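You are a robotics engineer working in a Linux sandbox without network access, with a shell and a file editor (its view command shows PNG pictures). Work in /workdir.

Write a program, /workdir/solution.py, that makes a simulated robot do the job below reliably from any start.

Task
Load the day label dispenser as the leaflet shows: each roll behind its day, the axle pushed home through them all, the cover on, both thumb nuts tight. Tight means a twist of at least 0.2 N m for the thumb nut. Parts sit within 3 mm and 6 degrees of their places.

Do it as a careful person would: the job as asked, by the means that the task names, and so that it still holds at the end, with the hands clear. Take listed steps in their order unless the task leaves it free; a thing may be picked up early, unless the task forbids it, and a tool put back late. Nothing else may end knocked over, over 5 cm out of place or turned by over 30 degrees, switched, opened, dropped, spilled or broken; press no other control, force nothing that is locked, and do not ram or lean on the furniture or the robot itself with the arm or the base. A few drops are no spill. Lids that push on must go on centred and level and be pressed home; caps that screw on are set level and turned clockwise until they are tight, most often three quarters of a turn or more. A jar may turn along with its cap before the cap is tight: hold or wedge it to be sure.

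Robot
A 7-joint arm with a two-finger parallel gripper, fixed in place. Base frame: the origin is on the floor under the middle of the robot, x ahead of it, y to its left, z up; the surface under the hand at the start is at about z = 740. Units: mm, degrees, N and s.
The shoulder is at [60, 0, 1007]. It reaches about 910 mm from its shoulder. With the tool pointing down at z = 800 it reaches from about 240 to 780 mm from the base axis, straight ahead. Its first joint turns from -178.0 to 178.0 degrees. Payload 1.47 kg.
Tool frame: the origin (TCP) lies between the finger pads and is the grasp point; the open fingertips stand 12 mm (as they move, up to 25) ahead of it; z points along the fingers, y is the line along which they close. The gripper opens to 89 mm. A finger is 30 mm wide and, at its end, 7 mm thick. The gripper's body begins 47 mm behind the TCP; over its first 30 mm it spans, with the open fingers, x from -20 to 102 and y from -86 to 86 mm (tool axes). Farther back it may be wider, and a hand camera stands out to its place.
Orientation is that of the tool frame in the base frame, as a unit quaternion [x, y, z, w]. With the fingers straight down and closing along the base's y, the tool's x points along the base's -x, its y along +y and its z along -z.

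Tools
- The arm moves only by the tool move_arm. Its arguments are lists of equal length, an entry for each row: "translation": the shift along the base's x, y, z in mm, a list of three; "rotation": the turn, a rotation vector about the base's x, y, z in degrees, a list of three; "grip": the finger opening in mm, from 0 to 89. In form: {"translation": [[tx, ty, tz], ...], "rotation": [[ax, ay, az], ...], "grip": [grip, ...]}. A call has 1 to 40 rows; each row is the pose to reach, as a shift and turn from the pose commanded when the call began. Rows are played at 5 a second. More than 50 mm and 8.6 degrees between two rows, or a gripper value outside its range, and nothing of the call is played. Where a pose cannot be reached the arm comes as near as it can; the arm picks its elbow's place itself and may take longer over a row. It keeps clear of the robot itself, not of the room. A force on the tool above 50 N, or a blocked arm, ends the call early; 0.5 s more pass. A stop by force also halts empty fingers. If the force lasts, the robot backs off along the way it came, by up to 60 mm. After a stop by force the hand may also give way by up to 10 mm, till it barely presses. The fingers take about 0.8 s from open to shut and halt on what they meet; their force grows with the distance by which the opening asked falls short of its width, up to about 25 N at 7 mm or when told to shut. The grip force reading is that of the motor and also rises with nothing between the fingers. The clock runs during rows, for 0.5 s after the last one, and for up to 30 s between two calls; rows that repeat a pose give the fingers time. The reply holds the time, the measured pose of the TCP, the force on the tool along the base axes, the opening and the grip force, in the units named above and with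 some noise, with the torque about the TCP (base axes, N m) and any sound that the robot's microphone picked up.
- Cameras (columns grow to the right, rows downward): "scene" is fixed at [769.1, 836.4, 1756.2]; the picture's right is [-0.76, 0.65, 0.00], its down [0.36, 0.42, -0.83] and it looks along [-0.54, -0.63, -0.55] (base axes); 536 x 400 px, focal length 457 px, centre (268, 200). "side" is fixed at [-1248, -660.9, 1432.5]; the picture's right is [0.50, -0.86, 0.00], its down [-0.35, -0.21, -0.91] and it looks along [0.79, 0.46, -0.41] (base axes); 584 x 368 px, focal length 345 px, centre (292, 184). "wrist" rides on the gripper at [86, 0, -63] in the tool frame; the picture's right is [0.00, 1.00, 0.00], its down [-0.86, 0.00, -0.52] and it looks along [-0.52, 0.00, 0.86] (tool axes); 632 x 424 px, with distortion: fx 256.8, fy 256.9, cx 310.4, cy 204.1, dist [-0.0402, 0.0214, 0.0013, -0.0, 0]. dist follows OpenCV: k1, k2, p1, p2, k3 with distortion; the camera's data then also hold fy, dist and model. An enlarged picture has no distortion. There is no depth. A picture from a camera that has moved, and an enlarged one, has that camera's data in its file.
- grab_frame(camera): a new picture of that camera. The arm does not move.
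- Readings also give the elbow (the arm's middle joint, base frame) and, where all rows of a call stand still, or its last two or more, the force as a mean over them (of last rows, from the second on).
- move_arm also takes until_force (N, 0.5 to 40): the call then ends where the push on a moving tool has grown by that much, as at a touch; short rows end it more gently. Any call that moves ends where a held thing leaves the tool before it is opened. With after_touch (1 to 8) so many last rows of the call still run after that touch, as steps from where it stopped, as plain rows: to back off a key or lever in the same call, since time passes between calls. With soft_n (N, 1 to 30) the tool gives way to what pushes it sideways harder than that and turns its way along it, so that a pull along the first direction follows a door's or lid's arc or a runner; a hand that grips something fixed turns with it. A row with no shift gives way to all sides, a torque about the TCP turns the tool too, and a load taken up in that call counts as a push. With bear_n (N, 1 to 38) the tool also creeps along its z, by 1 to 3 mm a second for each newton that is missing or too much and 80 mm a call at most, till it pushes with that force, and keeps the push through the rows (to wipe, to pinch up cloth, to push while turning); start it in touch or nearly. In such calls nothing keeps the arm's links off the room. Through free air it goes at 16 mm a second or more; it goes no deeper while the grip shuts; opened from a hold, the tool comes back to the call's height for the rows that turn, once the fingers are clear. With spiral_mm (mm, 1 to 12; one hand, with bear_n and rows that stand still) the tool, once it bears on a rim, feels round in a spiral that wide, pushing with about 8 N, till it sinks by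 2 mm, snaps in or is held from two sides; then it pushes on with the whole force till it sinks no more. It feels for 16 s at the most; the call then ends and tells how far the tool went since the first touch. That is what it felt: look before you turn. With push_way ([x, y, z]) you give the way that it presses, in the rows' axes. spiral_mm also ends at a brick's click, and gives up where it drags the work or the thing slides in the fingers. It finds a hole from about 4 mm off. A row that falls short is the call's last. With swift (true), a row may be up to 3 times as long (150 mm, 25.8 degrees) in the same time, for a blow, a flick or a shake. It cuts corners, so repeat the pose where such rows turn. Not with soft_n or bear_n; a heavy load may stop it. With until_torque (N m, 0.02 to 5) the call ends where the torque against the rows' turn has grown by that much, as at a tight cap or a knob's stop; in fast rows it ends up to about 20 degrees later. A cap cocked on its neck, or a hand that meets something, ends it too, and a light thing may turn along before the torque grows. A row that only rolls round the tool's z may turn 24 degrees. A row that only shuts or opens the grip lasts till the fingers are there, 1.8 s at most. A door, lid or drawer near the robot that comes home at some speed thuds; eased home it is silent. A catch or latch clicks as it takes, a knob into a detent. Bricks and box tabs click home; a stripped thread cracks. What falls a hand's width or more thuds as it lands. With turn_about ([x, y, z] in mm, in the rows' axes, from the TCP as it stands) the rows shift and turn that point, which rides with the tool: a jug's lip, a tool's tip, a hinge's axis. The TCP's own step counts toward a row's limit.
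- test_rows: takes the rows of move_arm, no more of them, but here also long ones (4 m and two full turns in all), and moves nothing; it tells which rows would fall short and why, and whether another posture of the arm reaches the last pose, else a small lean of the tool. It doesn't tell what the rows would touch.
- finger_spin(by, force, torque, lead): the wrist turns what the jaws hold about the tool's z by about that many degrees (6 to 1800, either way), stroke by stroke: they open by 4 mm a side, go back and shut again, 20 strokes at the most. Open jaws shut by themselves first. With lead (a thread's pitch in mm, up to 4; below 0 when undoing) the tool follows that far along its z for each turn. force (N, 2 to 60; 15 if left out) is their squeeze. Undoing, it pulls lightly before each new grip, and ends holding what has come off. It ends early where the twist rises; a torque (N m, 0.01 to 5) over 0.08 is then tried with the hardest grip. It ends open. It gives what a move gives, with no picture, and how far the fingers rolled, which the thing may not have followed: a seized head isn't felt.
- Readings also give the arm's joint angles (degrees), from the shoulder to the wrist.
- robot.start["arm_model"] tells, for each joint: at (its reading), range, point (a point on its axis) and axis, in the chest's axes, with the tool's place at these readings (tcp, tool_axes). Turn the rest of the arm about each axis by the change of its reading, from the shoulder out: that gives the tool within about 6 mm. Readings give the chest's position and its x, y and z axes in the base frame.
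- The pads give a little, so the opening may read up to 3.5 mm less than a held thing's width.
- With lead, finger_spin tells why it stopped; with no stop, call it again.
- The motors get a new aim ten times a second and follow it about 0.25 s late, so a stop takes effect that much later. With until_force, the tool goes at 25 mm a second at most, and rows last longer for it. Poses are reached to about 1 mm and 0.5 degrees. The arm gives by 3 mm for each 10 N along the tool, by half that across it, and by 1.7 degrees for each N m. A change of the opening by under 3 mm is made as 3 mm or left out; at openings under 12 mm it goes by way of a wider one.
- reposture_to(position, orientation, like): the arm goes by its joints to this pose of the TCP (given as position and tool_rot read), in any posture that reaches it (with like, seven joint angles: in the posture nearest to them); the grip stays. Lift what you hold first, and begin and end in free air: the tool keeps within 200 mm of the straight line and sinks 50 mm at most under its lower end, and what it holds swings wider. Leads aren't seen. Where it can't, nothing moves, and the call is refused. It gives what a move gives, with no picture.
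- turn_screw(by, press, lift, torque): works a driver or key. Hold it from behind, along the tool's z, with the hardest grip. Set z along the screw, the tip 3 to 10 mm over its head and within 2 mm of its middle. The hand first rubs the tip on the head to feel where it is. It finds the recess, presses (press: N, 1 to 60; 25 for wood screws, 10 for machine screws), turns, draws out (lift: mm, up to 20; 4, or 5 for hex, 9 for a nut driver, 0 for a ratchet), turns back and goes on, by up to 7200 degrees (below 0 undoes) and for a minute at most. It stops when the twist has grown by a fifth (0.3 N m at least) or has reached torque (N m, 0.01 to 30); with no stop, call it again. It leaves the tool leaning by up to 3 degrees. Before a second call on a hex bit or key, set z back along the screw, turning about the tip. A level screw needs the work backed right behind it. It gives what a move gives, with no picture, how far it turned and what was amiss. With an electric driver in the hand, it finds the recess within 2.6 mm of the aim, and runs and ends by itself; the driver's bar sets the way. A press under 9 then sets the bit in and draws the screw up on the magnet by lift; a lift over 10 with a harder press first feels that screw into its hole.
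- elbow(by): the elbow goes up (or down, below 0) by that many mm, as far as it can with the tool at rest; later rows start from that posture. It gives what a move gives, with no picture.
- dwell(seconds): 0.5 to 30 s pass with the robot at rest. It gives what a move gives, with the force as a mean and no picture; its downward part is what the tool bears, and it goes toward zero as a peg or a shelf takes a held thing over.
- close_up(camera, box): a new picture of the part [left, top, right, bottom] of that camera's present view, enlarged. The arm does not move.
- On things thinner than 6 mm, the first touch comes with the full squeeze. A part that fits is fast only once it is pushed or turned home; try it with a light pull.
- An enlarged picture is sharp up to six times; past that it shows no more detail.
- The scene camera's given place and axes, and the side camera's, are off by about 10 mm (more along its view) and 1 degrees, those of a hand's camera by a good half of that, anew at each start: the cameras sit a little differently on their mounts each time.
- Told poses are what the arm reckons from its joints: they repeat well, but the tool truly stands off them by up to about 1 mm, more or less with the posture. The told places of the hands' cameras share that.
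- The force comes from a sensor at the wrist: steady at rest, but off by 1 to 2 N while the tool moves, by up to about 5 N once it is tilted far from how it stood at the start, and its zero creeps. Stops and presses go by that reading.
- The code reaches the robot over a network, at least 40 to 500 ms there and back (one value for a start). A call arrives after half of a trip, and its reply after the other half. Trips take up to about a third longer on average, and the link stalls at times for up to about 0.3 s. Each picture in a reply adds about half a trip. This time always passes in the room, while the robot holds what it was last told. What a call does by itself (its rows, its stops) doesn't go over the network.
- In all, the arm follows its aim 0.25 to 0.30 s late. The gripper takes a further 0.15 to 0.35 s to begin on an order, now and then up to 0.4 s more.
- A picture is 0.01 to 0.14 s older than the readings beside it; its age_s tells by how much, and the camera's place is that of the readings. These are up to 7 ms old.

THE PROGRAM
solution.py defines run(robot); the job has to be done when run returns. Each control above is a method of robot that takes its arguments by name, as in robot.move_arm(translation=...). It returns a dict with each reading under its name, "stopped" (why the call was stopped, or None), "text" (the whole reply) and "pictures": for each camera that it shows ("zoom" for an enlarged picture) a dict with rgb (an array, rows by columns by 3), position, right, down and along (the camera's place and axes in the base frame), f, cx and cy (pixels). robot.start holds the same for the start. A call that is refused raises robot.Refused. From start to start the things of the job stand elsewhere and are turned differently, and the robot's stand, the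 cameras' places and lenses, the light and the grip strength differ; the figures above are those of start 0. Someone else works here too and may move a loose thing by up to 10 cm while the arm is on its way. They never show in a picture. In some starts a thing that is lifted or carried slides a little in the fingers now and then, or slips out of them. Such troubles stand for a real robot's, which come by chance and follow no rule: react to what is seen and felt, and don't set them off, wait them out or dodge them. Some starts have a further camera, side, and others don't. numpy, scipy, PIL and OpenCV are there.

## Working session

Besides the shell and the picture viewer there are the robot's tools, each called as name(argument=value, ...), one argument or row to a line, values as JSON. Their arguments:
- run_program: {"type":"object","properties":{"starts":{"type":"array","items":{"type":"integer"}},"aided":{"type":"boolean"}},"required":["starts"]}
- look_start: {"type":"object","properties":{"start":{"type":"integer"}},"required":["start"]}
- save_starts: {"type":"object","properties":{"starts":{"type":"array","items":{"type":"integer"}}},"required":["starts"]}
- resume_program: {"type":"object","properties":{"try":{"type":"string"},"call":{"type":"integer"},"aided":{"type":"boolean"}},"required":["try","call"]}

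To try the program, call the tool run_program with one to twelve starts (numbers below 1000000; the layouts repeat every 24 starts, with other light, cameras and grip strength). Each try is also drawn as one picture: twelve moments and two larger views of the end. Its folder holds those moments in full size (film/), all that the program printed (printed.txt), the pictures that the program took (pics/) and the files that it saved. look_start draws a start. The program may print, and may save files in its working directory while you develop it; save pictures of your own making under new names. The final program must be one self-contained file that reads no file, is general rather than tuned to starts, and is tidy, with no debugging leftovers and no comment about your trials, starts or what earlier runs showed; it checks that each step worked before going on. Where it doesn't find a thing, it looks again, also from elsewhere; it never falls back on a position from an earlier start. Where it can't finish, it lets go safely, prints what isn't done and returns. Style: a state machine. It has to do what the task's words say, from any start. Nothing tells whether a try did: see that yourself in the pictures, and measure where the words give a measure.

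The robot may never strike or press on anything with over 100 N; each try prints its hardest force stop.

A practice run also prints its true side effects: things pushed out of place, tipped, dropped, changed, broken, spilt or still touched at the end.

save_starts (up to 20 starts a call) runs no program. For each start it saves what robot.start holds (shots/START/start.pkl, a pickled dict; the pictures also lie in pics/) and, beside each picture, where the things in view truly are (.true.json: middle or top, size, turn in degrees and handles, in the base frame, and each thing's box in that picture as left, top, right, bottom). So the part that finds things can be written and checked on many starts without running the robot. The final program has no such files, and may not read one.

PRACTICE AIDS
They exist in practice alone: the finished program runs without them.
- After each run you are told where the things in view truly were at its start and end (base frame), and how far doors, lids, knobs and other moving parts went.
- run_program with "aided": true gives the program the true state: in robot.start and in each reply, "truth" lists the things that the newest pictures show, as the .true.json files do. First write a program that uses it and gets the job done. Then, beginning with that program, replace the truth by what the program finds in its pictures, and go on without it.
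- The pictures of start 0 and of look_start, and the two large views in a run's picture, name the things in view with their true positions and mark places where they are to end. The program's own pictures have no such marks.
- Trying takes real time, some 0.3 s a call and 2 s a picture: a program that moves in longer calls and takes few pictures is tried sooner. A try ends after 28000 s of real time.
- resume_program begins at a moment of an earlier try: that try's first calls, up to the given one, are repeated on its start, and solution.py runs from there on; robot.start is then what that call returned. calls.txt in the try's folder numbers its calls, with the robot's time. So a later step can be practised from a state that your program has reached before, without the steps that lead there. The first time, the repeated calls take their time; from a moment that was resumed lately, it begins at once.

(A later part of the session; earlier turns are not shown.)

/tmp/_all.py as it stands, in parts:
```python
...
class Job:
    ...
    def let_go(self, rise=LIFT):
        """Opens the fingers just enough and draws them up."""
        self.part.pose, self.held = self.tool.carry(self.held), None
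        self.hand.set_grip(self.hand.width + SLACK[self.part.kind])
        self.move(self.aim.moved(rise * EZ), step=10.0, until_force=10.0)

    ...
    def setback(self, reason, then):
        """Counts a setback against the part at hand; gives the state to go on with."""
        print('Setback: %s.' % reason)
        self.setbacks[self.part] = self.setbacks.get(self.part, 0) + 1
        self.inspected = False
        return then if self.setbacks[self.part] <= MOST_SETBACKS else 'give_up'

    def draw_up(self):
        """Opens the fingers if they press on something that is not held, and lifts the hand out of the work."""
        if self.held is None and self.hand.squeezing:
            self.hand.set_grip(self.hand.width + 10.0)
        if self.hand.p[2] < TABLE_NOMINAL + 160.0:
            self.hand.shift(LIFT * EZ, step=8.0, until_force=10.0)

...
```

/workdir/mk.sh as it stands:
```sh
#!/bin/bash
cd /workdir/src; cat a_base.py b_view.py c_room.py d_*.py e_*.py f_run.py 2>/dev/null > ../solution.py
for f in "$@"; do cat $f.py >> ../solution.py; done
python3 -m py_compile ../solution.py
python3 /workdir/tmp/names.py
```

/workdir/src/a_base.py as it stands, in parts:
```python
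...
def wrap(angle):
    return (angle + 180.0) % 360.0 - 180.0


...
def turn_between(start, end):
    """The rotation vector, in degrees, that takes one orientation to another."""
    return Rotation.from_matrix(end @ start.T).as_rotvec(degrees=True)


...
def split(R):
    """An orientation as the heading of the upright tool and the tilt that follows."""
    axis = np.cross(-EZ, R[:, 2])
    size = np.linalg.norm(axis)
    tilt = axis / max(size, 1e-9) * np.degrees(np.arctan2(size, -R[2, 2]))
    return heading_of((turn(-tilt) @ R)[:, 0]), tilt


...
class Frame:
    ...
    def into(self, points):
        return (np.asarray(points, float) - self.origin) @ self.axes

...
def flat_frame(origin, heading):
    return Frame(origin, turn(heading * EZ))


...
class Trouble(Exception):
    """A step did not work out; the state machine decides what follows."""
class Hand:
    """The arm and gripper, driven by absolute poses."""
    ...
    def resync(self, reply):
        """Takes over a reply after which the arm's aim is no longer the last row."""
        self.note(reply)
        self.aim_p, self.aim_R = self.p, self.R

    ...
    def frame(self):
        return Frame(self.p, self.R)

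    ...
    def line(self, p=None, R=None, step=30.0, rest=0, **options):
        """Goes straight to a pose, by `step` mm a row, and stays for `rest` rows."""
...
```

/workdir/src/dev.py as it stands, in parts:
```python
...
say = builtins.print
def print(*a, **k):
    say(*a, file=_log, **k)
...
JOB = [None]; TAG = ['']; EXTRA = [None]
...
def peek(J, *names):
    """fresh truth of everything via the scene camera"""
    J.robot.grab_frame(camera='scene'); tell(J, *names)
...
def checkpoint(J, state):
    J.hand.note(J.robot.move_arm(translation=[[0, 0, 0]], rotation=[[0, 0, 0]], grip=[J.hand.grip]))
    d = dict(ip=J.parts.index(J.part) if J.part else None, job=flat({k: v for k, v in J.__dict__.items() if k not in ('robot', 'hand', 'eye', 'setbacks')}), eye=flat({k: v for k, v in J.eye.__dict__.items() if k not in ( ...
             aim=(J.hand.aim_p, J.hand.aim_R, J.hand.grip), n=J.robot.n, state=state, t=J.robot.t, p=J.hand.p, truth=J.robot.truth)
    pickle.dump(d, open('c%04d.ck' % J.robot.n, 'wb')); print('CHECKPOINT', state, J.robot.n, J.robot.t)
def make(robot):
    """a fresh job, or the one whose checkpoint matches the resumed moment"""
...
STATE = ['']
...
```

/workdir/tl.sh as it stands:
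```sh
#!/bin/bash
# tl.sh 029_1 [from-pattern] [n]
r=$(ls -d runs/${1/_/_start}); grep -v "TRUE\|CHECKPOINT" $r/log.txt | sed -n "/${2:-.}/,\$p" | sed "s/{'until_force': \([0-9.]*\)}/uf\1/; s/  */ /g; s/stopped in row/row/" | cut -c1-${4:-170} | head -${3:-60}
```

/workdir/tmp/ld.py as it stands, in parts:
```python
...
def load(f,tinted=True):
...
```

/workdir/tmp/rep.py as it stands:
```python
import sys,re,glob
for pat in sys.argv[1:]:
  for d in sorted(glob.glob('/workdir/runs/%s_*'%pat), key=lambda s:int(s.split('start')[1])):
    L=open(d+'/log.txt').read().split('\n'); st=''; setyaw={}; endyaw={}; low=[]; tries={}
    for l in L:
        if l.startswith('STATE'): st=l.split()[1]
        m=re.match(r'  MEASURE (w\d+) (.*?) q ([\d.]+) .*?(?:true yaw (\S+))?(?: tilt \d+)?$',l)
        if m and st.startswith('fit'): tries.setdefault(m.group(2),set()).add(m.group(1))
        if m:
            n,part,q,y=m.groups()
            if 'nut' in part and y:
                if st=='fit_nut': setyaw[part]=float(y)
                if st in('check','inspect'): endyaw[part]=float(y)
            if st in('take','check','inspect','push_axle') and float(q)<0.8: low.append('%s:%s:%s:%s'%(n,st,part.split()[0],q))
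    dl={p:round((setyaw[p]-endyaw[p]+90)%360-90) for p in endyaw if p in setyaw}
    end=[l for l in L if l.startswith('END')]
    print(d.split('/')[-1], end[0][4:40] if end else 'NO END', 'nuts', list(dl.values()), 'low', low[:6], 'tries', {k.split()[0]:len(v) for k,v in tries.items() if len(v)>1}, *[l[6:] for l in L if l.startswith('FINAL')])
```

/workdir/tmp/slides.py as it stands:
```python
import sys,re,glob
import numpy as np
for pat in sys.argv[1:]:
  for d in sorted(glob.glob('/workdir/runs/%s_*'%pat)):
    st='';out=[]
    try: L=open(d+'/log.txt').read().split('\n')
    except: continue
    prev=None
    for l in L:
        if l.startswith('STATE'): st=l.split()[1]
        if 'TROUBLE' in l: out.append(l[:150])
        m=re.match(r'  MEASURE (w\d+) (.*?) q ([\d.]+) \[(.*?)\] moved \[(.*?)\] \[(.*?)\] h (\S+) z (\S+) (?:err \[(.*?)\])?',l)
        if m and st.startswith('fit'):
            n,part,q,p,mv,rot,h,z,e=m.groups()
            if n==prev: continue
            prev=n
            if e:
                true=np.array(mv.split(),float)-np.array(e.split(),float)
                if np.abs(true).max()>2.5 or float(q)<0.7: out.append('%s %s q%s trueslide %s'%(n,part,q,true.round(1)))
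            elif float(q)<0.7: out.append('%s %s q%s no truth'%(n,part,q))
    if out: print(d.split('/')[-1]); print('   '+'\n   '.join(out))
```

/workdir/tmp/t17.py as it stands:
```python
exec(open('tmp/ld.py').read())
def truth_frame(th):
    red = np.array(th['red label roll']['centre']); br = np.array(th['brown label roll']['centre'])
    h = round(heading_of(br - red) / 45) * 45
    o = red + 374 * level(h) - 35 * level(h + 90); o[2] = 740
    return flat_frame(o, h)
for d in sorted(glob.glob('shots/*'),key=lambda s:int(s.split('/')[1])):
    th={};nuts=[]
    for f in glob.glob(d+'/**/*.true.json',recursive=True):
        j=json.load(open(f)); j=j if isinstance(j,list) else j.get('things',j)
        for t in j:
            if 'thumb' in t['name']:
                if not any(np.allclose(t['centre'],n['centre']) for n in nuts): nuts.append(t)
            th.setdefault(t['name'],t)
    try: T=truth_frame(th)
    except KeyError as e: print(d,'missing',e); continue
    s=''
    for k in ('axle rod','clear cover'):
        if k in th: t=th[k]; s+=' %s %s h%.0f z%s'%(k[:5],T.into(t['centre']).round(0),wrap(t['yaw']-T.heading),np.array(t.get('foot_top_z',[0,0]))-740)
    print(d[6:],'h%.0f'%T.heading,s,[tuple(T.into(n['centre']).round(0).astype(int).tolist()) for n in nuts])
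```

run_program(
  starts=[62,53,57,69,63,59],
  aided=true,
)

```text
start 62: the program ran to its end; ended at 1325 s after 574 calls; force stops 0; side effects: none; picture: runs/036_start62/film.png
truly, at the start (base frame, mm): blue label roll middle [457.0, 179.0, 770.0], turned -90.0 degrees; yellow label roll middle [541.0, 93.0, 770.0], turned -90.0 degrees; red label roll middle [401.0, 179.0, 770.0], turned -90.0 degrees; brown label roll middle [569.0, 179.0, 770.0], turned -90.0 degrees; green label roll middle [429.0, 93.0, 770.0], turned -90.0 degrees; orange label roll middle [513.0, 179.0, 770.0], turned -90.0 degrees; black label roll middle [485.0, 93.0, 770.0], turned -90.0 degrees; axle rod middle [843.0, 323.0, 748.0], turned -19.0 degrees; clear cover middle [719.0, 9.0, 753.0], turned 177.0 degrees; thumb nut middle [544.0, 255.0, 748.0], turned -178.0 degrees; thumb nut middle [492.0, 287.0, 748.0], turned 168.0 degrees
truly, at the end (base frame, mm): blue label roll middle [870.0, 143.0, 786.0], turned 90.0 degrees; yellow label roll middle [839.0, 144.0, 786.0], turned -90.0 degrees; red label roll middle [807.0, 145.0, 786.0], turned -90.0 degrees; brown label roll middle [775.0, 146.0, 786.0], turned -90.0 degrees; green label roll middle [743.0, 144.0, 786.0], turned -90.0 degrees; orange label roll middle [712.0, 146.0, 786.0], turned -90.0 degrees; black label roll middle [682.0, 146.0, 786.0], turned -90.0 degrees; axle rod middle [761.0, 144.0, 785.0], turned 180.0 degrees; clear cover middle [775.0, 144.0, 821.0], turned 180.0 degrees; thumb nut middle [658.0, 145.0, 832.0], turned 135.0 degrees; thumb nut middle [892.0, 145.0, 832.0], turned 116.0 degrees; day label leaflet middle [610.0, -149.0, 873.0], turned 179.0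 degrees
end done calls 571 t 1321.4 []

start 53: the program ran to its end; ended at 413 s after 199 calls; force stops 0; side effects: none; picture: runs/036_start53/film.png
truly, at the start (base frame, mm): blue label roll middle [161.0, -646.0, 770.0], turned -45.0 degrees; yellow label roll middle [281.0, -647.0, 770.0], turned -45.0 degrees; red label roll middle [121.0, -685.0, 770.0], turned -45.0 degrees; brown label roll middle [240.0, -567.0, 770.0], turned -45.0 degrees; green label roll middle [202.0, -726.0, 770.0], turned -45.0 degrees; orange label roll middle [200.0, -606.0, 770.0], turned -45.0 degrees; black label roll middle [241.0, -687.0, 770.0], turned -45.0 degrees; axle rod middle [300.0, -226.0, 748.0], turned -71.0 degrees; clear cover middle [551.0, -414.0, 752.0], turned -128.0 degrees; thumb nut middle [149.0, -499.0, 748.0], turned -159.0 degrees; thumb nut middle [78.0, -441.0, 748.0], turned -156.0 degrees
truly, at the end (base frame, mm): blue label roll middle [474.0, -379.0, 786.0], turned -45.0 degrees; yellow label roll middle [357.0, -747.0, 766.0], turned 91.0 degrees; red label roll middle [121.0, -685.0, 770.0], turned -45.0 degrees; brown label roll middle [240.0, -567.0, 770.0], turned -45.0 degrees; green label roll middle [202.0, -726.0, 770.0], turned -45.0 degrees; orange label roll middle [200.0, -606.0, 770.0], turned -45.0 degrees; black label roll middle [241.0, -687.0, 770.0], turned -45.0 degrees; axle rod middle [300.0, -226.0, 748.0], turned -71.0 degrees; clear cover middle [551.0, -414.0, 752.0], turned -128.0 degrees; thumb nut middle [149.0, -499.0, 748.0], turned -159.0 degrees; thumb nut middle [78.0, -441.0, 748.0], turned -156.0 degrees; day label leaflet middle [583.0, -688.0, 873.0], turned -134.0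 degrees
T62 fit_roll the arm was stopped on its way: stopped in row 7: the held thing left 
T92 survey the yellow roll was not found
T123 survey the yellow roll was not found
T151 survey the yellow roll was not found
T179 survey the yellow roll was not found
T189 take the yellow roll cannot be reached where it lies
T197 take the yellow roll cannot be reached where it lies
end take calls 198 t 381.8 ['yellow roll', 'red roll', 'brown roll', 'green roll', 'orange roll', 'black roll', 'axle', 'cover', 'MON nut', 'SUN nut']

start 57: the program ran to its end; ended at 1057 s after 387 calls; force stops 0; side effects: none; picture: runs/036_start57/film.png
truly, at the start (base frame, mm): blue label roll middle [570.0, -343.0, 770.0], turned 0.0 degrees; yellow label roll middle [656.0, -259.0, 770.0], turned 0.0 degrees; red label roll middle [570.0, -399.0, 770.0], turned 0.0 degrees; brown label roll middle [570.0, -231.0, 770.0], turned 0.0 degrees; green label roll middle [656.0, -371.0, 770.0], turned 0.0 degrees; orange label roll middle [570.0, -287.0, 770.0], turned 0.0 degrees; black label roll middle [656.0, -315.0, 770.0], turned 0.0 degrees; axle rod middle [504.0, -35.0, 757.0], turned -90.0 degrees; clear cover middle [694.0, 14.0, 755.0], turned -89.0 degrees; thumb nut middle [463.0, -247.0, 748.0], turned -142.0 degrees; thumb nut middle [498.0, -331.0, 748.0], turned -118.0 degrees
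truly, at the end (base frame, mm): blue label roll middle [603.0, 68.0, 786.0], turned 0.0 degrees; yellow label roll middle [603.0, 37.0, 786.0], turned 0.0 degrees; red label roll middle [603.0, 6.0, 786.0], turned 0.0 degrees; brown label roll middle [603.0, -25.0, 786.0], turned 0.0 degrees; green label roll middle [603.0, -56.0, 786.0], turned 0.0 degrees; orange label roll middle [603.0, -88.0, 786.0], turned 0.0 degrees; black label roll middle [603.0, -117.0, 786.0], turned 0.0 degrees; axle rod middle [604.0, -39.0, 785.0], turned -90.0 degrees; clear cover middle [605.0, -25.0, 821.0], turned -90.0 degrees; thumb nut middle [605.0, 92.0, 832.0], turned -151.0 degrees; thumb nut middle [605.0, -142.0, 832.0], turned -129.0 degrees; day label leaflet middle [869.0, -56.0, 873.0], turned -87.0 degrees
T215 take the fingers did not close on the MON nut
end done calls 384 t 1051.9 []

start 69: the program ran to its end; ended at 1021 s after 414 calls; force stops 0; side effects: none; picture: runs/036_start69/film.png
truly, at the start (base frame, mm): blue label roll middle [161.0, -646.0, 770.0], turned -45.0 degrees; yellow label roll middle [281.0, -647.0, 770.0], turned -45.0 degrees; red label roll middle [121.0, -685.0, 770.0], turned -45.0 degrees; brown label roll middle [240.0, -567.0, 770.0], turned -45.0 degrees; green label roll middle [202.0, -726.0, 770.0], turned -45.0 degrees; orange label roll middle [200.0, -606.0, 770.0], turned -45.0 degrees; black label roll middle [242.0, -687.0, 770.0], turned -45.0 degrees; axle rod middle [358.0, -354.0, 748.0], turned -157.0 degrees; clear cover middle [471.0, -507.0, 755.0], turned -137.0 degrees; thumb nut middle [136.0, -407.0, 748.0], turned -131.0 degrees; thumb nut middle [143.0, -481.0, 748.0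], turned -128.0 degrees
truly, at the end (base frame, mm): blue label roll middle [475.0, -379.0, 786.0], turned -45.0 degrees; yellow label roll middle [452.0, -401.0, 786.0], turned -45.0 degrees; red label roll middle [430.0, -423.0, 786.0], turned -45.0 degrees; brown label roll middle [409.0, -444.0, 786.0], turned -45.0 degrees; green label roll middle [387.0, -467.0, 786.0], turned -45.0 degrees; orange label roll middle [365.0, -489.0, 786.0], turned -45.0 degrees; black label roll middle [343.0, -510.0, 786.0], turned -45.0 degrees; axle rod middle [400.0, -454.0, 785.0], turned -135.0 degrees; clear cover middle [410.0, -445.0, 821.0], turned -135.0 degrees; thumb nut middle [327.0, -528.0, 832.0], turned -145.0 degrees; thumb nut middle [493.0, -363.0, 832.0], turned -118.0 degrees; day label leaflet middle [579.0, -652.0, 873.0], turned -129.0 degrees
end done calls 410 t 1015.0 []

start 63: the program ran to its end; ended at 1225 s after 486 calls; force stops 0; side effects: none; picture: runs/036_start63/film.png
truly, at the start (base frame, mm): blue label roll middle [457.0, 129.0, 770.0], turned -90.0 degrees; yellow label roll middle [541.0, 43.0, 770.0], turned -90.0 degrees; red label roll middle [401.0, 129.0, 770.0], turned -90.0 degrees; brown label roll middle [569.0, 129.0, 770.0], turned -90.0 degrees; green label roll middle [429.0, 43.0, 770.0], turned -90.0 degrees; orange label roll middle [513.0, 129.0, 770.0], turned -90.0 degrees; black label roll middle [485.0, 43.0, 770.0], turned -90.0 degrees; axle rod middle [650.0, 266.0, 748.0], turned -100.0 degrees; clear cover middle [741.0, 11.0, 755.0], turned 178.0 degrees; thumb nut middle [583.0, 266.0, 748.0], turned -179.0 degrees; thumb nut middle [474.0, 209.0, 748.0], turned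 -28.0 degrees
truly, at the end (base frame, mm): blue label roll middle [868.0, 94.0, 786.0], turned -90.0 degrees; yellow label roll middle [837.0, 96.0, 786.0], turned -90.0 degrees; red label roll middle [805.0, 93.0, 786.0], turned 90.0 degrees; brown label roll middle [775.0, 96.0, 786.0], turned -90.0 degrees; green label roll middle [744.0, 94.0, 786.0], turned -90.0 degrees; orange label roll middle [712.0, 96.0, 786.0], turned -90.0 degrees; black label roll middle [683.0, 96.0, 786.0], turned -90.0 degrees; axle rod middle [761.0, 95.0, 785.0], turned -180.0 degrees; clear cover middle [776.0, 95.0, 821.0], turned 180.0 degrees; thumb nut middle [892.0, 95.0, 832.0], turned 132.0 degrees; thumb nut middle [658.0, 95.0, 832.0], turned -77.0 degrees; day label leaflet middle [748.0, -196.0, 873.0], turned -175.0 degrees
T173 take the fingers did not close on the axle
end done calls 483 t 1219.3 []

start 59: the program ran to its end; ended at 1007 s after 388 calls; force stops 0; side effects: none; picture: runs/036_start59/film.png
truly, at the start (base frame, mm): blue label roll middle [570.0, -343.0, 770.0], turned 0.0 degrees; yellow label roll middle [656.0, -259.0, 770.0], turned 0.0 degrees; red label roll middle [570.0, -399.0, 770.0], turned 0.0 degrees; brown label roll middle [570.0, -231.0, 770.0], turned 0.0 degrees; green label roll middle [656.0, -371.0, 770.0], turned 0.0 degrees; orange label roll middle [570.0, -287.0, 770.0], turned 0.0 degrees; black label roll middle [656.0, -315.0, 770.0], turned 0.0 degrees; axle rod middle [378.0, -207.0, 748.0], turned 72.0 degrees; clear cover middle [695.0, 30.0, 755.0], turned -90.0 degrees; thumb nut middle [478.0, -203.0, 748.0], turned -86.0 degrees; thumb nut middle [466.0, -347.0, 748.0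], turned -118.0 degrees; bearing ring middle [550.0, 340.0, 745.0], turned -90.0 degrees; spacer sleeve middle [650.0, 340.0, 752.0], turned -90.0 degrees
truly, at the end (base frame, mm): blue label roll middle [604.0, 68.0, 786.0], turned 0.0 degrees; yellow label roll middle [603.0, 36.0, 786.0], turned 0.0 degrees; red label roll middle [603.0, 6.0, 786.0], turned 0.0 degrees; brown label roll middle [603.0, -25.0, 786.0], turned 0.0 degrees; green label roll middle [603.0, -56.0, 786.0], turned 0.0 degrees; orange label roll middle [603.0, -88.0, 786.0], turned 0.0 degrees; black label roll middle [603.0, -118.0, 786.0], turned 0.0 degrees; axle rod middle [604.0, -38.0, 785.0], turned -90.0 degrees; clear cover middle [605.0, -26.0, 821.0], turned -90.0 degrees; thumb nut middle [605.0, -142.0, 832.0], turned -110.0 degrees; thumb nut middle [605.0, 92.0, 832.0], turned -101.0 degrees; day label leaflet middle [880.0, -3.0, 873.0], turned -88.0 degrees
T216 take the MON nut has left the fingers
end done calls 385 t 1002.8 []
```

```bash
cd /workdir && python3 tmp/rep.py 036; python3 tmp/slides.py 036; ./tl.sh 036_53 "STATE take yellow" 60
```

```text
036_start53 take calls 198 t 381.8 ['yellow roll nuts [] low [] tries {}
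036_start57 done calls 384 t 1051.9 [] nuts [32, 32] low [] tries {} rolls [1.  2.1 0. ] axle [-1.5  1.  -1. ] cover [-0.  0.  0.]
036_start59 done calls 385 t 1002.8 [] nuts [35, 34] low [] tries {} rolls [1.  2.1 0. ] axle [-0.5  1.  -1. ] cover [-1. -0.  0.]
036_start62 done calls 571 t 1321.4 [] nuts [28, 32] low [] tries {} rolls [2.  1.6 0. ] axle [-1.5 -1.1 -1. ] cover [ 0. -1.  0.]
036_start63 done calls 483 t 1219.3 [] nuts [37, 34] low ['w0170:take:axle:0.66', 'w0243:check:cover:0.78'] tries {} rolls [1.  1.9 0. ] axle [-1.5 -0.  -1. ] cover [1. 0. 0.]
036_start69 done calls 410 t 1015.0 [] nuts [31, 30] low [] tries {} rolls [0.9 1.8 0. ] axle [-0.6  1.1 -1. ] cover [0.4 0.4 0. ]
036_start53
   TROUBLE fit_roll yellow roll the arm was stopped on its way: stopped in row 7: the held thing left the tool; the commanded pose is now the measured on
   TROUBLE survey yellow roll the yellow roll was not found
   TROUBLE survey yellow roll the yellow roll was not found
   TROUBLE survey yellow roll the yellow roll was not found
   TROUBLE survey yellow roll the yellow roll was not found
   TROUBLE take yellow roll the yellow roll cannot be reached where it lies
   TROUBLE take yellow roll the yellow roll cannot be reached where it lies
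036_start57
   TROUBLE take MON nut the fingers did not close on the MON nut
036_start59
   TROUBLE take MON nut the MON nut has left the fingers
036_start63
   TROUBLE take axle the fingers did not close on the axle
STATE take yellow roll t=115
 [56 t=119.0] 12 p=[-236.1 -51.6 113.6] F=[ 0.3 -0. -0.5] M=[-0.03 0.03 0. ] w=81.6 gf=0.0 
 MEASURE w0057 yellow roll q 0.99 [-233.2 -51.2 32. ] moved [1.3 0.2 1.8] [ 0. -0. 0.1] h -0.1 z -0.2 err [ 0.4 -0. 1.9] true yaw -90.1 tilt 90
 MEASURE w0057 yellow roll q 0.99 [-234.2 -51.3 30. ] moved [0.1 0. 0. ] [-0. -0.1 -0. ] h -0.1 z -0.1 err [-0.6 -0. -0.1] true yaw -90.1 tilt 90
 [58 t=121.4] 4 p=[-236.2 -51.1 93.4] F=[0.2 0. 0.3] M=[-0.01 0.02 0. ] w=63.6 gf=0.2 
 [59 t=124.9] 14 uf5.0 p=[-236.2 -51.1 38. ] F=[ 0.4 -0. -0.2] M=[-0.01 0.05 0. ] w=63.6 gf=0.0 
 [60 t=127.1] 4 p=[-236.1 -51.5 38.5] F=[ 0.3 -0. -0.1] M=[-0.08 0.05 0. ] w=51.6 gf=28.1 
 [61 t=130.2] 6 uf15.0 p=[-236.6 -51.1 98.2] F=[ 0.4 0.3 -0.4] M=[-0.05 0.06 0. ] w=51.6 gf=28.3 
STATE fit_roll yellow roll t=130
 [62 t=132.6] 14 p=[-65.5 -41.3 140.3] F=[0.5 0.4 0.1] M=[-0.06 0.07 0. ] w=0.0 gf=12.5 row 7: the held thing left the tool 
TROUBLE fit_roll yellow roll the arm was stopped on its way: row 7: the held thing left the tool; the commanded pose is now the measured one
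Setback: the arm was stopped on its way: row 7: the held thing left the tool; the commanded pose is now the measured one.
STATE recover yellow roll t=133
 [64 t=134.3] 3 p=[-65.6 -41.3 140.3] F=[ 0.2 0.2 -0.1] M=[-0.03 0.03 0.01] w=0.0 gf=19.5 
 [65 t=137.4] 8 uf10.0 p=[-65.9 -41.4 200.8] F=[ 0.1 0.6 -0.1] M=[-0.09 0.02 0. ] w=0.0 gf=19.5 
STATE choose yellow roll t=137
STATE survey yellow roll t=138
 MEASURE w0069 yellow roll q 0.00 [62.5 0. 46. ] moved [0.5 0. 0. ] [ 0. 0. -0.] h -0.0 z -0.0 err [313.2 175.7 19.9] true yaw 45.9 tilt 90
 MEASURE w0074 yellow roll q 0.00 [62. 0. 46.] moved [0. 0. 0.] [0. 0. 0.] h 0.0 z 0.0 err [312.7 175.7 19.9] true yaw 45.9 tilt 90
 MEASURE w0077 yellow roll q 0.67 [-251.5 -175.4 26.1] moved [-3.4 -6. 0.1] [0. 0. 5.5] h -44.5 z -0.1 err [-0.9 0.3 -0. ] true yaw 45.9 tilt 90
 MEASURE w0078 yellow roll q 0.01 [63.7 0.1 46. ] moved [1.7 0.1 0. ] [ 0. 0. -0.1] h -0.1 z -0.0 err [314.4 175.7 19.9] true yaw 45.9 tilt 90
 MEASURE w0083 yellow roll q 0.00 [62. 0. 46.] moved [0. 0. 0.] [0. 0. 0.] h 0.0 z 0.0 err [312.7 175.7 19.9] true yaw 45.9 tilt 90
 MEASURE w0086 yellow roll q 0.21 [-258.5 -169.2 26. ] moved [-5.6 -1.5 -0. ] [ 0. -0. -1.] h 89.0 z 0.0 err [-7.8 6.4 -0.2] true yaw 45.9 tilt 90
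 MEASURE w0087 yellow roll q 0.15 [-247.7 -178. 12.5] moved [-2.7 -3.5 -0. ] [ 0. -0. 0.] h -130.5 z 90.0 err [ 2.9 -2.3 -13.6] true yaw 45.9 tilt 90
 MEASURE w0090 yellow roll q 0.00 [62. 0. 46.] moved [0. 0. 0.] [0. 0. 0.] h 0.0 z 0.0 err [312.7 175.7 19.9] true yaw 45.9 tilt 90
TROUBLE survey yellow roll the yellow roll was not found
Setback: the yellow roll was not found.
STATE recover yellow roll t=185
 [94 t=186.8] 3 p=[-93.9 410.9 311.3] F=[0.3 0.4 0.2] M=[-0.05 0.05 0.01] w=88.8 gf=0.0 
STATE choose yellow roll t=187
STATE survey yellow roll t=188
 MEASURE w0098 yellow roll q 0.00 [61.9 0. 46. ] moved [-0.1 0. -0. ] [ 0. -0. -0.] h -0.0 z 0.0 err [312.6 175.7 19.9] true yaw 45.9 tilt 90
 MEASURE w0101 yellow roll q 0.32 [-254.9 -172.3 26. ] moved [-5. -2.2 -0. ] [-0. 0. -1.6] h 88.4 z -0.0 err [-4.2 3.4 -0.1] true yaw 45.9 tilt 90
 MEASURE w0104 yellow roll q 0.00 [62.4 0.1 46. ] moved [0.4 0.1 0. ] [ 0. 0. -0.1] h -0.1 z -0.0 err [313. 175.7 19.9] true yaw 45.9 tilt 90
 MEASURE w0107 yellow roll q 0.67 [-251.4 -175.6 26. ] moved [-2.6 -2.9 0. ] [0. 0. 5.1] h -44.9 z -0.0 err [-0.7 0.1 -0.1] true yaw 45.9 tilt 90
 MEASURE w0108 yellow roll q 0.09 [-256.8 -180.6 12.5] moved [ 2.2 -6.9 -0. ] [ 0. 0. -0.] h -58.6 z 90.0 err [ -6.1 -4.9 -13.6] true yaw 45.9 tilt 90
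 MEASURE w0109 yellow roll q 0.00 [62.1 -0. 46. ] moved [ 0.1 -0. 0. ] [-0. 0. 0.] h 0.0 z -0.0 err [312.8 175.6 19.9] true yaw 45.9 tilt 90
 MEASURE w0114 yellow roll q 0.00 [62. 0. 46.] moved [0. 0. 0.] [0. 0. 0.] h 0.0 z 0.0 err [312.7 175.7 19.9] true yaw 45.9 tilt 90
 MEASURE w0117 yellow roll q 0.28 [-255.4 -172.3 26. ] moved [-4.1 -1.8 -0. ] [ 0. -0. -0.2] h 89.8 z 0.0 err [-4.7 3.3 -0.1] true yaw 45.9 tilt 90
 MEASURE w0118 yellow roll q 0.16 [-248. -178. 12.5] moved [-2.1 -2.4 -0. ] [ 0. -0. 0.] h -129.4 z 90.0 err [ 2.7 -2.4 -13.6] true yaw 45.9 tilt 90
 MEASURE w0121 yellow roll q 0.00 [62. 0. 46.] moved [0. 0. 0.] [0. 0. 0.] h 0.0 z 0.0 err [312.7 175.7 19.9] true yaw 45.9 tilt 90
TROUBLE survey yellow roll the yellow roll was not found
Setback: the yellow roll was not found.
STATE recover yellow roll t=234
 [125 t=236.2] 3 p=[-55.9 298.4 311.5] F=[0.3 0.6 0.4] M=[-0.06 0.04 0.02] w=88.8 gf=0.0 
STATE choose yellow roll t=236
STATE survey yellow roll t=237
 MEASURE w0129 yellow roll q 0.00 [62.1 -0. 46. ] moved [ 0.1 -0. 0. ] [-0. 0. 0.] h 0.0 z -0.0 err [312.8 175.6 19.9] true yaw 45.9 tilt 90
 MEASURE w0132 yellow roll q 0.00 [62. 0. 46.] moved [0. 0. 0.] [0. 0. 0.] h 0.0 z 0.0 err [312.7 175.7 19.9] true yaw 45.9 tilt 90
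 MEASURE w0135 yellow roll q 0.00 [62.8 0.1 46. ] moved [0.8 0.1 0. ] [ 0. 0. -0.2] h -0.2 z -0.0 err [313.5 175.7 19.9] true yaw 45.9 tilt 90
 MEASURE w0138 yellow roll q 0.00 [62. 0. 46.] moved [0. 0. 0.] [0. 0. 0.] h 0.0 z 0.0 err [312.7 175.7 19.9] true yaw 45.9 tilt 90
 MEASURE w0145 yellow roll q 0.29 [-255.2 -172.1 26. ] moved [-4.1 -3.4 -0. ] [-0. 0. -0.9] h 89.1 z -0.0 err [-4.6 3.5 -0.1] true yaw 45.9 tilt 90
 MEASURE w0146 yellow roll q 0.00 [-246.4 -174.9 12.5] moved [0. 0. 0.] [0. 0. 0.] h 0.0 z 90.0 err [ 4.3 0.7 -13.6] true yaw 45.9 tilt 90
 MEASURE w0149 yellow roll q 0.00 [62. 0. 46.] moved [0. 0. 0.] [0. 0. 0.] h 0.0 z 0.0 err [312.7 175.7 19.9] true yaw 45.9 tilt 90
TROUBLE survey yellow roll the yellow roll was not found
Setback: the yellow roll was not found.
STATE recover yellow roll t=282
 [153 t=284.4] 3 p=[ 13.8 380. 311.3] F=[0.4 0.2 0.7] M=[-0.01 0.04 0.02] w=88.8 gf=0.0 
STATE choose yellow roll t=284
STATE survey yellow roll t=285
```

View /workdir/runs/036_start53/film.png

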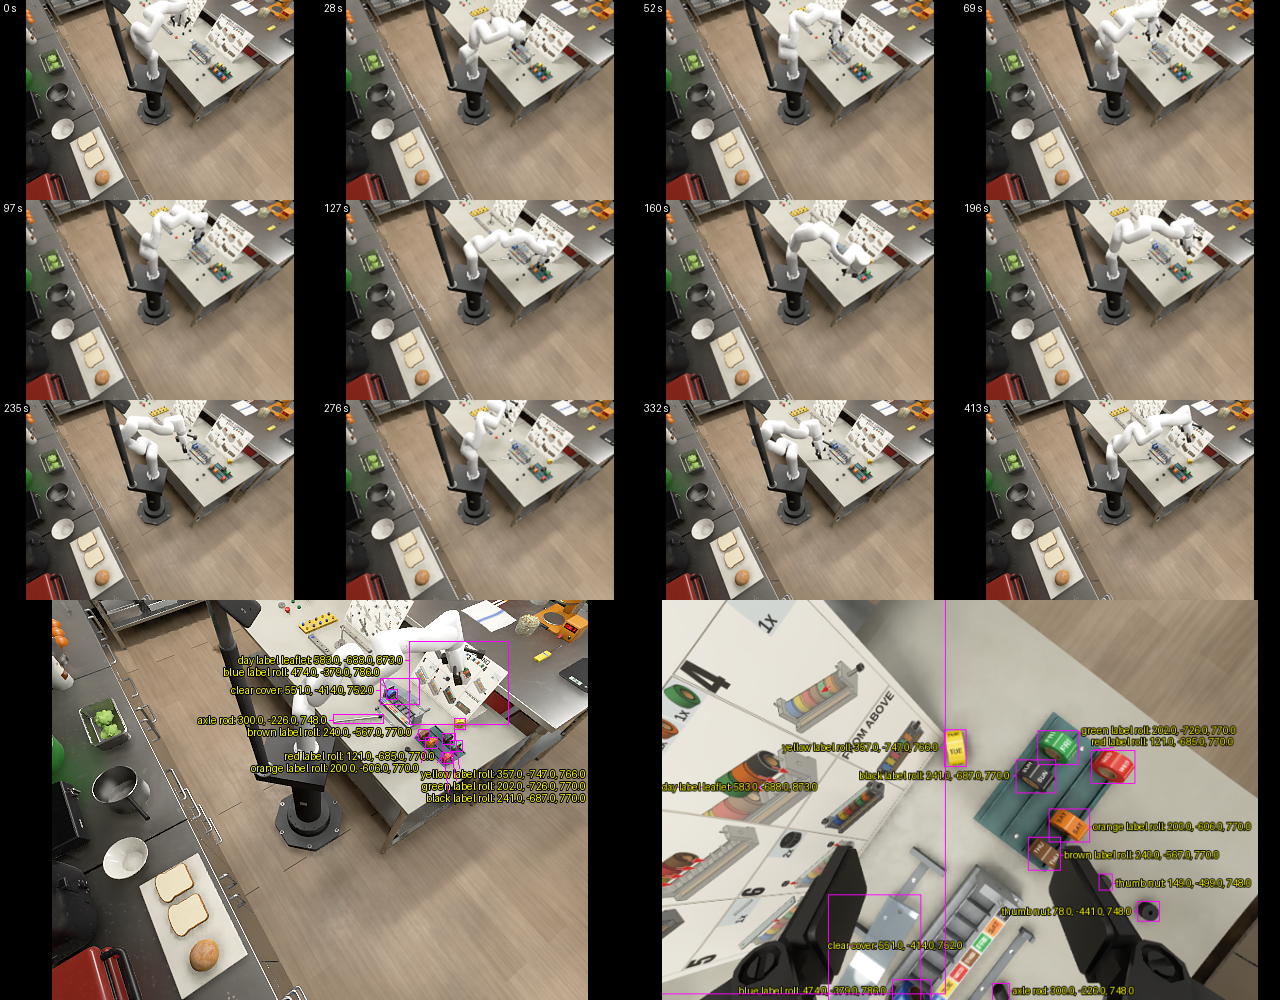

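```bash
cd /workdir && cat > tmp/t19.py <<'E'
exec(open('tmp/t17.py').read().split("for d in sorted")[0])
for d in sorted(glob.glob('shots/*'),key=lambda s:int(s.split('/')[1])):
    th={}
    for f in glob.glob(d+'/**/*.true.json',recursive=True):
        j=json.load(open(f)); j=j if isinstance(j,list) else j.get('things',j)
        for t in j: th.setdefault(t['name'],t)
    T=truth_frame(th)
    t=th.get('day label leaflet')
    if t: print(d[6:],T.origin.round(0),'h%.0f'%T.heading,T.into(t['centre']).round(0),'yaw %.0f'%wrap(t['yaw']-T.heading),t['size'],t['tilt'],t.get('foot_top_z'),[k for k in th if 'label' not in k and k not in('axle rod','clear cover','thumb nut')])
    else: print(d[6:],'-',list(th))
E
python3 tmp/t19.py; grep "leaflet" runs/036_start*/log.txt | awk -F: '!s[$1]++' | cut -c1-200
```

```text
0 - ['blue label roll', 'yellow label roll', 'red label roll', 'brown label roll', 'green label roll', 'orange label roll', 'black label roll', 'axle rod', 'clear cover', 'thumb nut']
1 - ['blue label roll', 'yellow label roll', 'red label roll', 'brown label roll', 'green label roll', 'orange label roll', 'black label roll', 'axle rod', 'clear cover', 'thumb nut']
2 [ 410. -445.  740.] h45 [-171. -275.  133.] yaw 178 [420.0, 193.0, 265.0] 0 [740.0, 1005.0] []
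3 - ['blue label roll', 'yellow label roll', 'red label roll', 'brown label roll', 'green label roll', 'orange label roll', 'black label roll', 'axle rod', 'clear cover', 'thumb nut']
4 - ['blue label roll', 'yellow label roll', 'red label roll', 'brown label roll', 'green label roll', 'orange label roll', 'black label roll', 'axle rod', 'clear cover', 'thumb nut']
5 [ 410. -445.  740.] h45 [ -49. -293.  133.] yaw -179 [420.0, 193.0, 265.0] 0 [740.0, 1005.0] ['bearing ring', 'spacer sleeve']
6 - ['blue label roll', 'yellow label roll', 'red label roll', 'brown label roll', 'green label roll', 'orange label roll', 'black label roll', 'axle rod', 'clear cover', 'thumb nut']
7 - ['blue label roll', 'yellow label roll', 'red label roll', 'brown label roll', 'green label roll', 'orange label roll', 'black label roll', 'axle rod', 'clear cover', 'thumb nut']
8 - ['blue label roll', 'yellow label roll', 'red label roll', 'brown label roll', 'green label roll', 'orange label roll', 'black label roll', 'axle rod', 'clear cover', 'thumb nut']
9 - ['blue label roll', 'yellow label roll', 'red label roll', 'brown label roll', 'green label roll', 'orange label roll', 'black label roll', 'axle rod', 'clear cover', 'thumb nut']
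10 - ['blue label roll', 'yellow label roll', 'red label roll', 'brown label roll', 'green label roll', 'orange label roll', 'black label roll', 'axle rod', 'clear cover', 'thumb nut']
11 - ['blue label roll', 'yellow label roll', 'red label roll', 'brown label roll', 'green label roll', 'orange label roll', 'black label roll', 'axle rod', 'clear cover', 'thumb nut']
12 - ['blue label roll', 'yellow label roll', 'red label roll', 'brown label roll', 'green label roll', 'orange label roll', 'black label roll', 'axle rod', 'clear cover', 'thumb nut']
13 [775.  94. 740.] h0 [-125. -275.  133.] yaw -174 [420.0, 193.0, 265.0] 0 [740.0, 1005.0] []
14 [775. 144. 740.] h0 [-165. -293.  133.] yaw 179 [420.0, 193.0, 265.0] 0 [740.0, 1005.0] []
15 [775.  94. 740.] h0 [ -27. -290.  133.] yaw -175 [420.0, 193.0, 265.0] 0 [740.0, 1005.0] ['probe thermometer']
16 - ['blue label roll', 'yellow label roll', 'red label roll', 'brown label roll', 'green label roll', 'orange label roll', 'black label roll', 'axle rod', 'clear cover', 'thumb nut']
17 - ['blue label roll', 'yellow label roll', 'red label roll', 'brown label roll', 'green label roll', 'orange label roll', 'black label roll', 'axle rod', 'clear cover', 'thumb nut']
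18 - ['blue label roll', 'yellow label roll', 'red label roll', 'brown label roll', 'green label roll', 'orange label roll', 'black label roll', 'axle rod', 'clear cover', 'thumb nut']
19 - ['blue label roll', 'yellow label roll', 'red label roll', 'brown label roll', 'green label roll', 'orange label roll', 'black label roll', 'axle rod', 'clear cover', 'thumb nut']
20 [775.  -6. 740.] h0 [-104. -259.  133.] yaw 178 [420.0, 193.0, 265.0] 0 [740.0, 1005.0] []
21 - ['blue label roll', 'yellow label roll', 'red label roll', 'brown label roll', 'green label roll', 'orange label roll', 'black label roll', 'axle rod', 'clear cover', 'thumb nut']
22 - ['blue label roll', 'yellow label roll', 'red label roll', 'brown label roll', 'green label roll', 'orange label roll', 'black label roll', 'axle rod', 'clear cover', 'thumb nut']
23 - ['blue label roll', 'yellow label roll', 'red label roll', 'brown label roll', 'green label roll', 'orange label roll', 'black label roll', 'axle rod', 'clear cover', 'thumb nut']
runs/036_start53/log.txt:   TRUE day label leaflet [ -49.3 -294.   133.1] yaw -179.1 tilt 0 [740.0, 1005.0]  
runs/036_start57/log.txt:   TRUE day label leaflet [ -30.1 -264.   132.8] yaw -177.0 tilt 0 [740.0, 1005.0]  
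runs/036_start59/log.txt:   TRUE day label leaflet [  22.3 -275.1  133. ] yaw -177.9 tilt 0 [740.0, 1005.0]  
runs/036_start62/log.txt:   TRUE day label leaflet [-162.7 -293.8  132.5] yaw 179.3 tilt 0 [740.0, 1005.0]  
runs/036_start63/log.txt:   TRUE day label leaflet [ -25.2 -290.1  133.2] yaw -174.9 tilt 0 [740.0, 1005.0]  
runs/036_start69/log.txt:   TRUE day label leaflet [ -25.3 -266.5  132.4] yaw -174.0 tilt 0 [740.0, 1005.0]  
```

```bash
cd /workdir && cat > src/md.py <<'E'
# development: every part is dropped once on its way, to practise the recovery
DROP_KINDS = ('roll', 'axle', 'cover', 'nut'); PER_PART = 4
_travel = Hand.travel; dropped = set(); RNG = [None]
def travel(self, legs, grip=None):
    J = JOB[0]
    if J.held is not None and STATE[0].startswith('fit') and J.part.kind in DROP_KINDS and str(J.part) not in dropped:
        dropped.add(str(J.part)); rows = sum(legs, [])
        k = int(RNG[0].integers(1, max(min(len(rows) - 1, 14), 2))); rows = (rows + rows[-1:] * 3)[:k + 3]
        r = self.robot.move_arm(translation=[(p - self.aim_p).tolist() for p, _ in rows], rotation=[turn_between(self.aim_R, R).tolist() for _, R in rows],
                                grip=[0.0] * (k - 1) + [min(self.width + 5.0, 89.0)] * 4)
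        self.resync(r); self.robot.dwell(seconds=3); self.line(grip=0.0, rest=5)
        print('DROP', J.part, 'row', k, 'of', len(sum(legs, [])), J.frame.into(rows[k][0]).round(0), 'w', self.width)
        raise Trouble('dropped')
    return _travel(self, legs, grip)
Hand.travel = travel
def run(robot):
    J, state = make(robot); robot = J.robot
    RNG[0] = np.random.default_rng(int(np.asarray(robot.start['pictures']['wrist']['rgb']).sum()) if 'pictures' in robot.start and robot.start['pictures'] else 1)
    while state != 'done':
        STATE[0] = TAG[0] = state
        robot.verbose = state not in ('locate', 'calibrate', 'survey', 'check', 'inspect')
        if state in ('take', 'push_axle', 'tighten', 'survey'): checkpoint(J, state)
        print('STATE', state, J.part, 't=%.0f' % robot.t)
        try:
            if state == 'tighten': J.let_go(); J.part.done = True; state = 'choose'; continue
            if state == 'inspect': J.inspected = True; state = 'choose'; continue
            last, state = state, getattr(J, state)()
            if last == 'check' and J.part.done: print('PLACED', J.part, J.setbacks.get(J.part, 0))
        except (Trouble, robot.Refused) as e:
            print('TROUBLE', state, J.part, e)
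            peek(J, '' if str(e) == 'dropped' else 'xx')
            state = J.setback(e, 'recover') if state != 'give_up' else 'done'
            if J.setbacks[J.part] >= PER_PART and J.held is None:
                print('SKIPPED', J.part); say('skipped', J.part, robot.n); J.draw_up(); J.part.done = True; state = 'choose'
                if J.part.kind == 'cover' or J.part.pose is None and False: break
                if J.part.pose is None: J.part.pose = flat_frame([0, 900, 0], 0)
        except Exception:
            print(traceback.format_exc()); say(traceback.format_exc()[-300:]); break
    print('END', state, 'calls', robot.n, 't', robot.t, [str(p) for p in J.parts if not p.done])
    peek(J, '')
E
./mk.sh dev md
```

```text
(no output)
```

run_program(
  starts=[55,51,67],
  aided=true,
)

```text
start 55: the program crashed; ended at 13 s after 15 calls; force stops 0; side effects: none; picture: runs/037_start55/film.png
truly, at the start (base frame, mm): blue label roll middle [570.0, -243.0, 770.0], turned 0.0 degrees; yellow label roll middle [656.0, -159.0, 770.0], turned 0.0 degrees; red label roll middle [570.0, -299.0, 770.0], turned 0.0 degrees; brown label roll middle [570.0, -131.0, 770.0], turned 0.0 degrees; green label roll middle [656.0, -271.0, 770.0], turned 0.0 degrees; orange label roll middle [570.0, -187.0, 770.0], turned 0.0 degrees; black label roll middle [656.0, -215.0, 770.0], turned 0.0 degrees; axle rod middle [429.0, 25.0, 748.0], turned 128.0 degrees; clear cover middle [707.0, 75.0, 755.0], turned -90.0 degrees; thumb nut middle [388.0, -124.0, 748.0], turned -84.0 degrees; thumb nut middle [499.0, -236.0, 748.0], turned -75.0 degrees
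truly, at the end (base frame, mm): blue label roll middle [570.0, -243.0, 770.0], turned 0.0 degrees; yellow label roll middle [656.0, -159.0, 770.0], turned 0.0 degrees; red label roll middle [570.0, -299.0, 770.0], turned 0.0 degrees; brown label roll middle [570.0, -131.0, 770.0], turned 0.0 degrees; green label roll middle [656.0, -271.0, 770.0], turned 0.0 degrees; orange label roll middle [570.0, -187.0, 770.0], turned 0.0 degrees; black label roll middle [656.0, -215.0, 770.0], turned 0.0 degrees; axle rod middle [429.0, 25.0, 748.0], turned 128.0 degrees; clear cover middle [707.0, 75.0, 755.0], turned -90.0 degrees; thumb nut middle [388.0, -124.0, 748.0], turned -84.0 degrees; thumb nut middle [499.0, -236.0, 748.0], turned -75.0 degrees
skipped None 15
Traceback (most recent call last):
  File "solution.py", line 1883, in run
    last, state = state, getattr(J, state)()
                         ~~~~~~~~~~~~~~~~~^^
  File "solution.py", line 1341, in locate
    hand.travel(hand.route(p, attitude(first + offset, 25.0), p[2]), OPEN)
    ~~~~~~~~~~~^^^^^^^^^^^^^^^^^^^^^^^^^^^^^^^^^^^^^^^^^^^^^^^^^^^^^^^^^^^
  File "solution.py", line 1870, in travel
    return _travel(self, legs, grip)
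  File "solution.py", line 285, in travel
    raise Trouble('the arm was stopped on its way: %s' % (self.reply['stopped'] or 'out of reach'))
<run_path>.Trouble: the arm was stopped on its way: out of reach

During handling of the above exception, another exception occurred:

Traceback (most recent call last):
  File "solution.py", line 1890, in run
    print('SKIPPED', J.part); say('skipped', J.part, robot.n); J.draw_up(); J.part.done = True; state = 'choose'
                                                                            ^^^^^^^^^^^
AttributeError: 'NoneType' object has no attribute 'done' and no __dict__ for setting new attributes

start 51: the program ran to its end; ended at 1489 s after 521 calls; force stops 0; side effects: none; picture: runs/037_start51/film.png
truly, at the start (base frame, mm): blue label roll middle [161.0, -646.0, 770.0], turned -45.0 degrees; yellow label roll middle [281.0, -647.0, 770.0], turned -45.0 degrees; red label roll middle [121.0, -685.0, 770.0], turned -45.0 degrees; brown label roll middle [240.0, -567.0, 770.0], turned -45.0 degrees; green label roll middle [202.0, -726.0, 770.0], turned -45.0 degrees; orange label roll middle [200.0, -606.0, 770.0], turned -45.0 degrees; black label roll middle [242.0, -687.0, 770.0], turned -45.0 degrees; axle rod middle [226.0, -376.0, 748.0], turned -135.0 degrees; clear cover middle [523.0, -451.0, 755.0], turned -136.0 degrees; thumb nut middle [225.0, -493.0, 748.0], turned -160.0 degrees; thumb nut middle [152.0, -535.0, 748.0], turned -132.0 degrees
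truly, at the end (base frame, mm): blue label roll middle [477.0, -381.0, 786.0], turned -45.0 degrees; yellow label roll middle [422.0, -623.0, 752.0], turned -79.0 degrees; red label roll middle [308.0, -621.0, 770.0], turned 135.0 degrees; brown label roll middle [242.0, -569.0, 770.0], turned -45.0 degrees; green label roll middle [354.0, -505.0, 788.0], turned 37.0 degrees; orange label roll middle [292.0, -360.0, 752.0], turned -41.0 degrees; black label roll middle [369.0, -618.0, 752.0], turned 81.0 degrees; axle rod middle [182.0, -462.0, 748.0], turned -172.0 degrees; clear cover middle [410.0, -446.0, 821.0], turned -135.0 degrees; thumb nut middle [321.0, -530.0, 839.0], turned -123.0 degrees; thumb nut middle [493.0, -363.0, 838.0], turned -117.0 degrees; day label leaflet middle [560.0, -676.0, 873.0], turned -135.0 degrees
skipped yellow roll 103
skipped red roll 137
skipped brown roll 160
skipped green roll 262
skipped orange roll 295
skipped black roll 328
skipped axle 382

start 67: the program ran to its end; ended at 1472 s after 709 calls; force stops 0; side effects: none; picture: runs/037_start67/film.png
truly, at the start (base frame, mm): blue label roll middle [457.0, 79.0, 770.0], turned -90.0 degrees; yellow label roll middle [541.0, -7.0, 770.0], turned -90.0 degrees; red label roll middle [401.0, 79.0, 770.0], turned -90.0 degrees; brown label roll middle [569.0, 79.0, 770.0], turned -90.0 degrees; green label roll middle [429.0, -7.0, 770.0], turned -90.0 degrees; orange label roll middle [513.0, 79.0, 770.0], turned -90.0 degrees; black label roll middle [485.0, -7.0, 770.0], turned -90.0 degrees; axle rod middle [710.0, 225.0, 748.0], turned -159.0 degrees; clear cover middle [775.0, -41.0, 755.0], turned -178.0 degrees; thumb nut middle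 [545.0, 208.0, 748.0], turned -157.0 degrees; thumb nut middle [456.0, 210.0, 748.0], turned -76.0 degrees; day label leaflet middle [663.0, -234.0, 873.0], turned -177.0 degrees
truly, at the end (base frame, mm): blue label roll middle [856.0, 77.0, 782.0], turned -139.0 degrees; yellow label roll middle [687.0, -3.0, 768.0], turned -19.0 degrees; red label roll middle [806.0, 44.0, 786.0], turned -90.0 degrees; brown label roll middle [775.0, 45.0, 786.0], turned -90.0 degrees; green label roll middle [446.0, -471.0, 316.0], turned -158.0 degrees; orange label roll middle [566.0, -10.0, 770.0], turned -91.0 degrees; black label roll middle [485.0, -7.0, 770.0], turned -90.0 degrees; axle rod middle [710.0, 225.0, 748.0], turned -159.0 degrees; clear cover middle [775.0, -48.0, 755.0], turned -174.0 degrees; thumb nut middle [545.0, 208.0, 748.0], turned -157.0 degrees; thumb nut middle [456.0, 210.0, 748.0], turned -76.0 degrees; day label leaflet middle [663.0, -234.0, 873.0], turned -177.0 degrees
skipped blue roll 137
skipped yellow roll 256
skipped green roll 421
```

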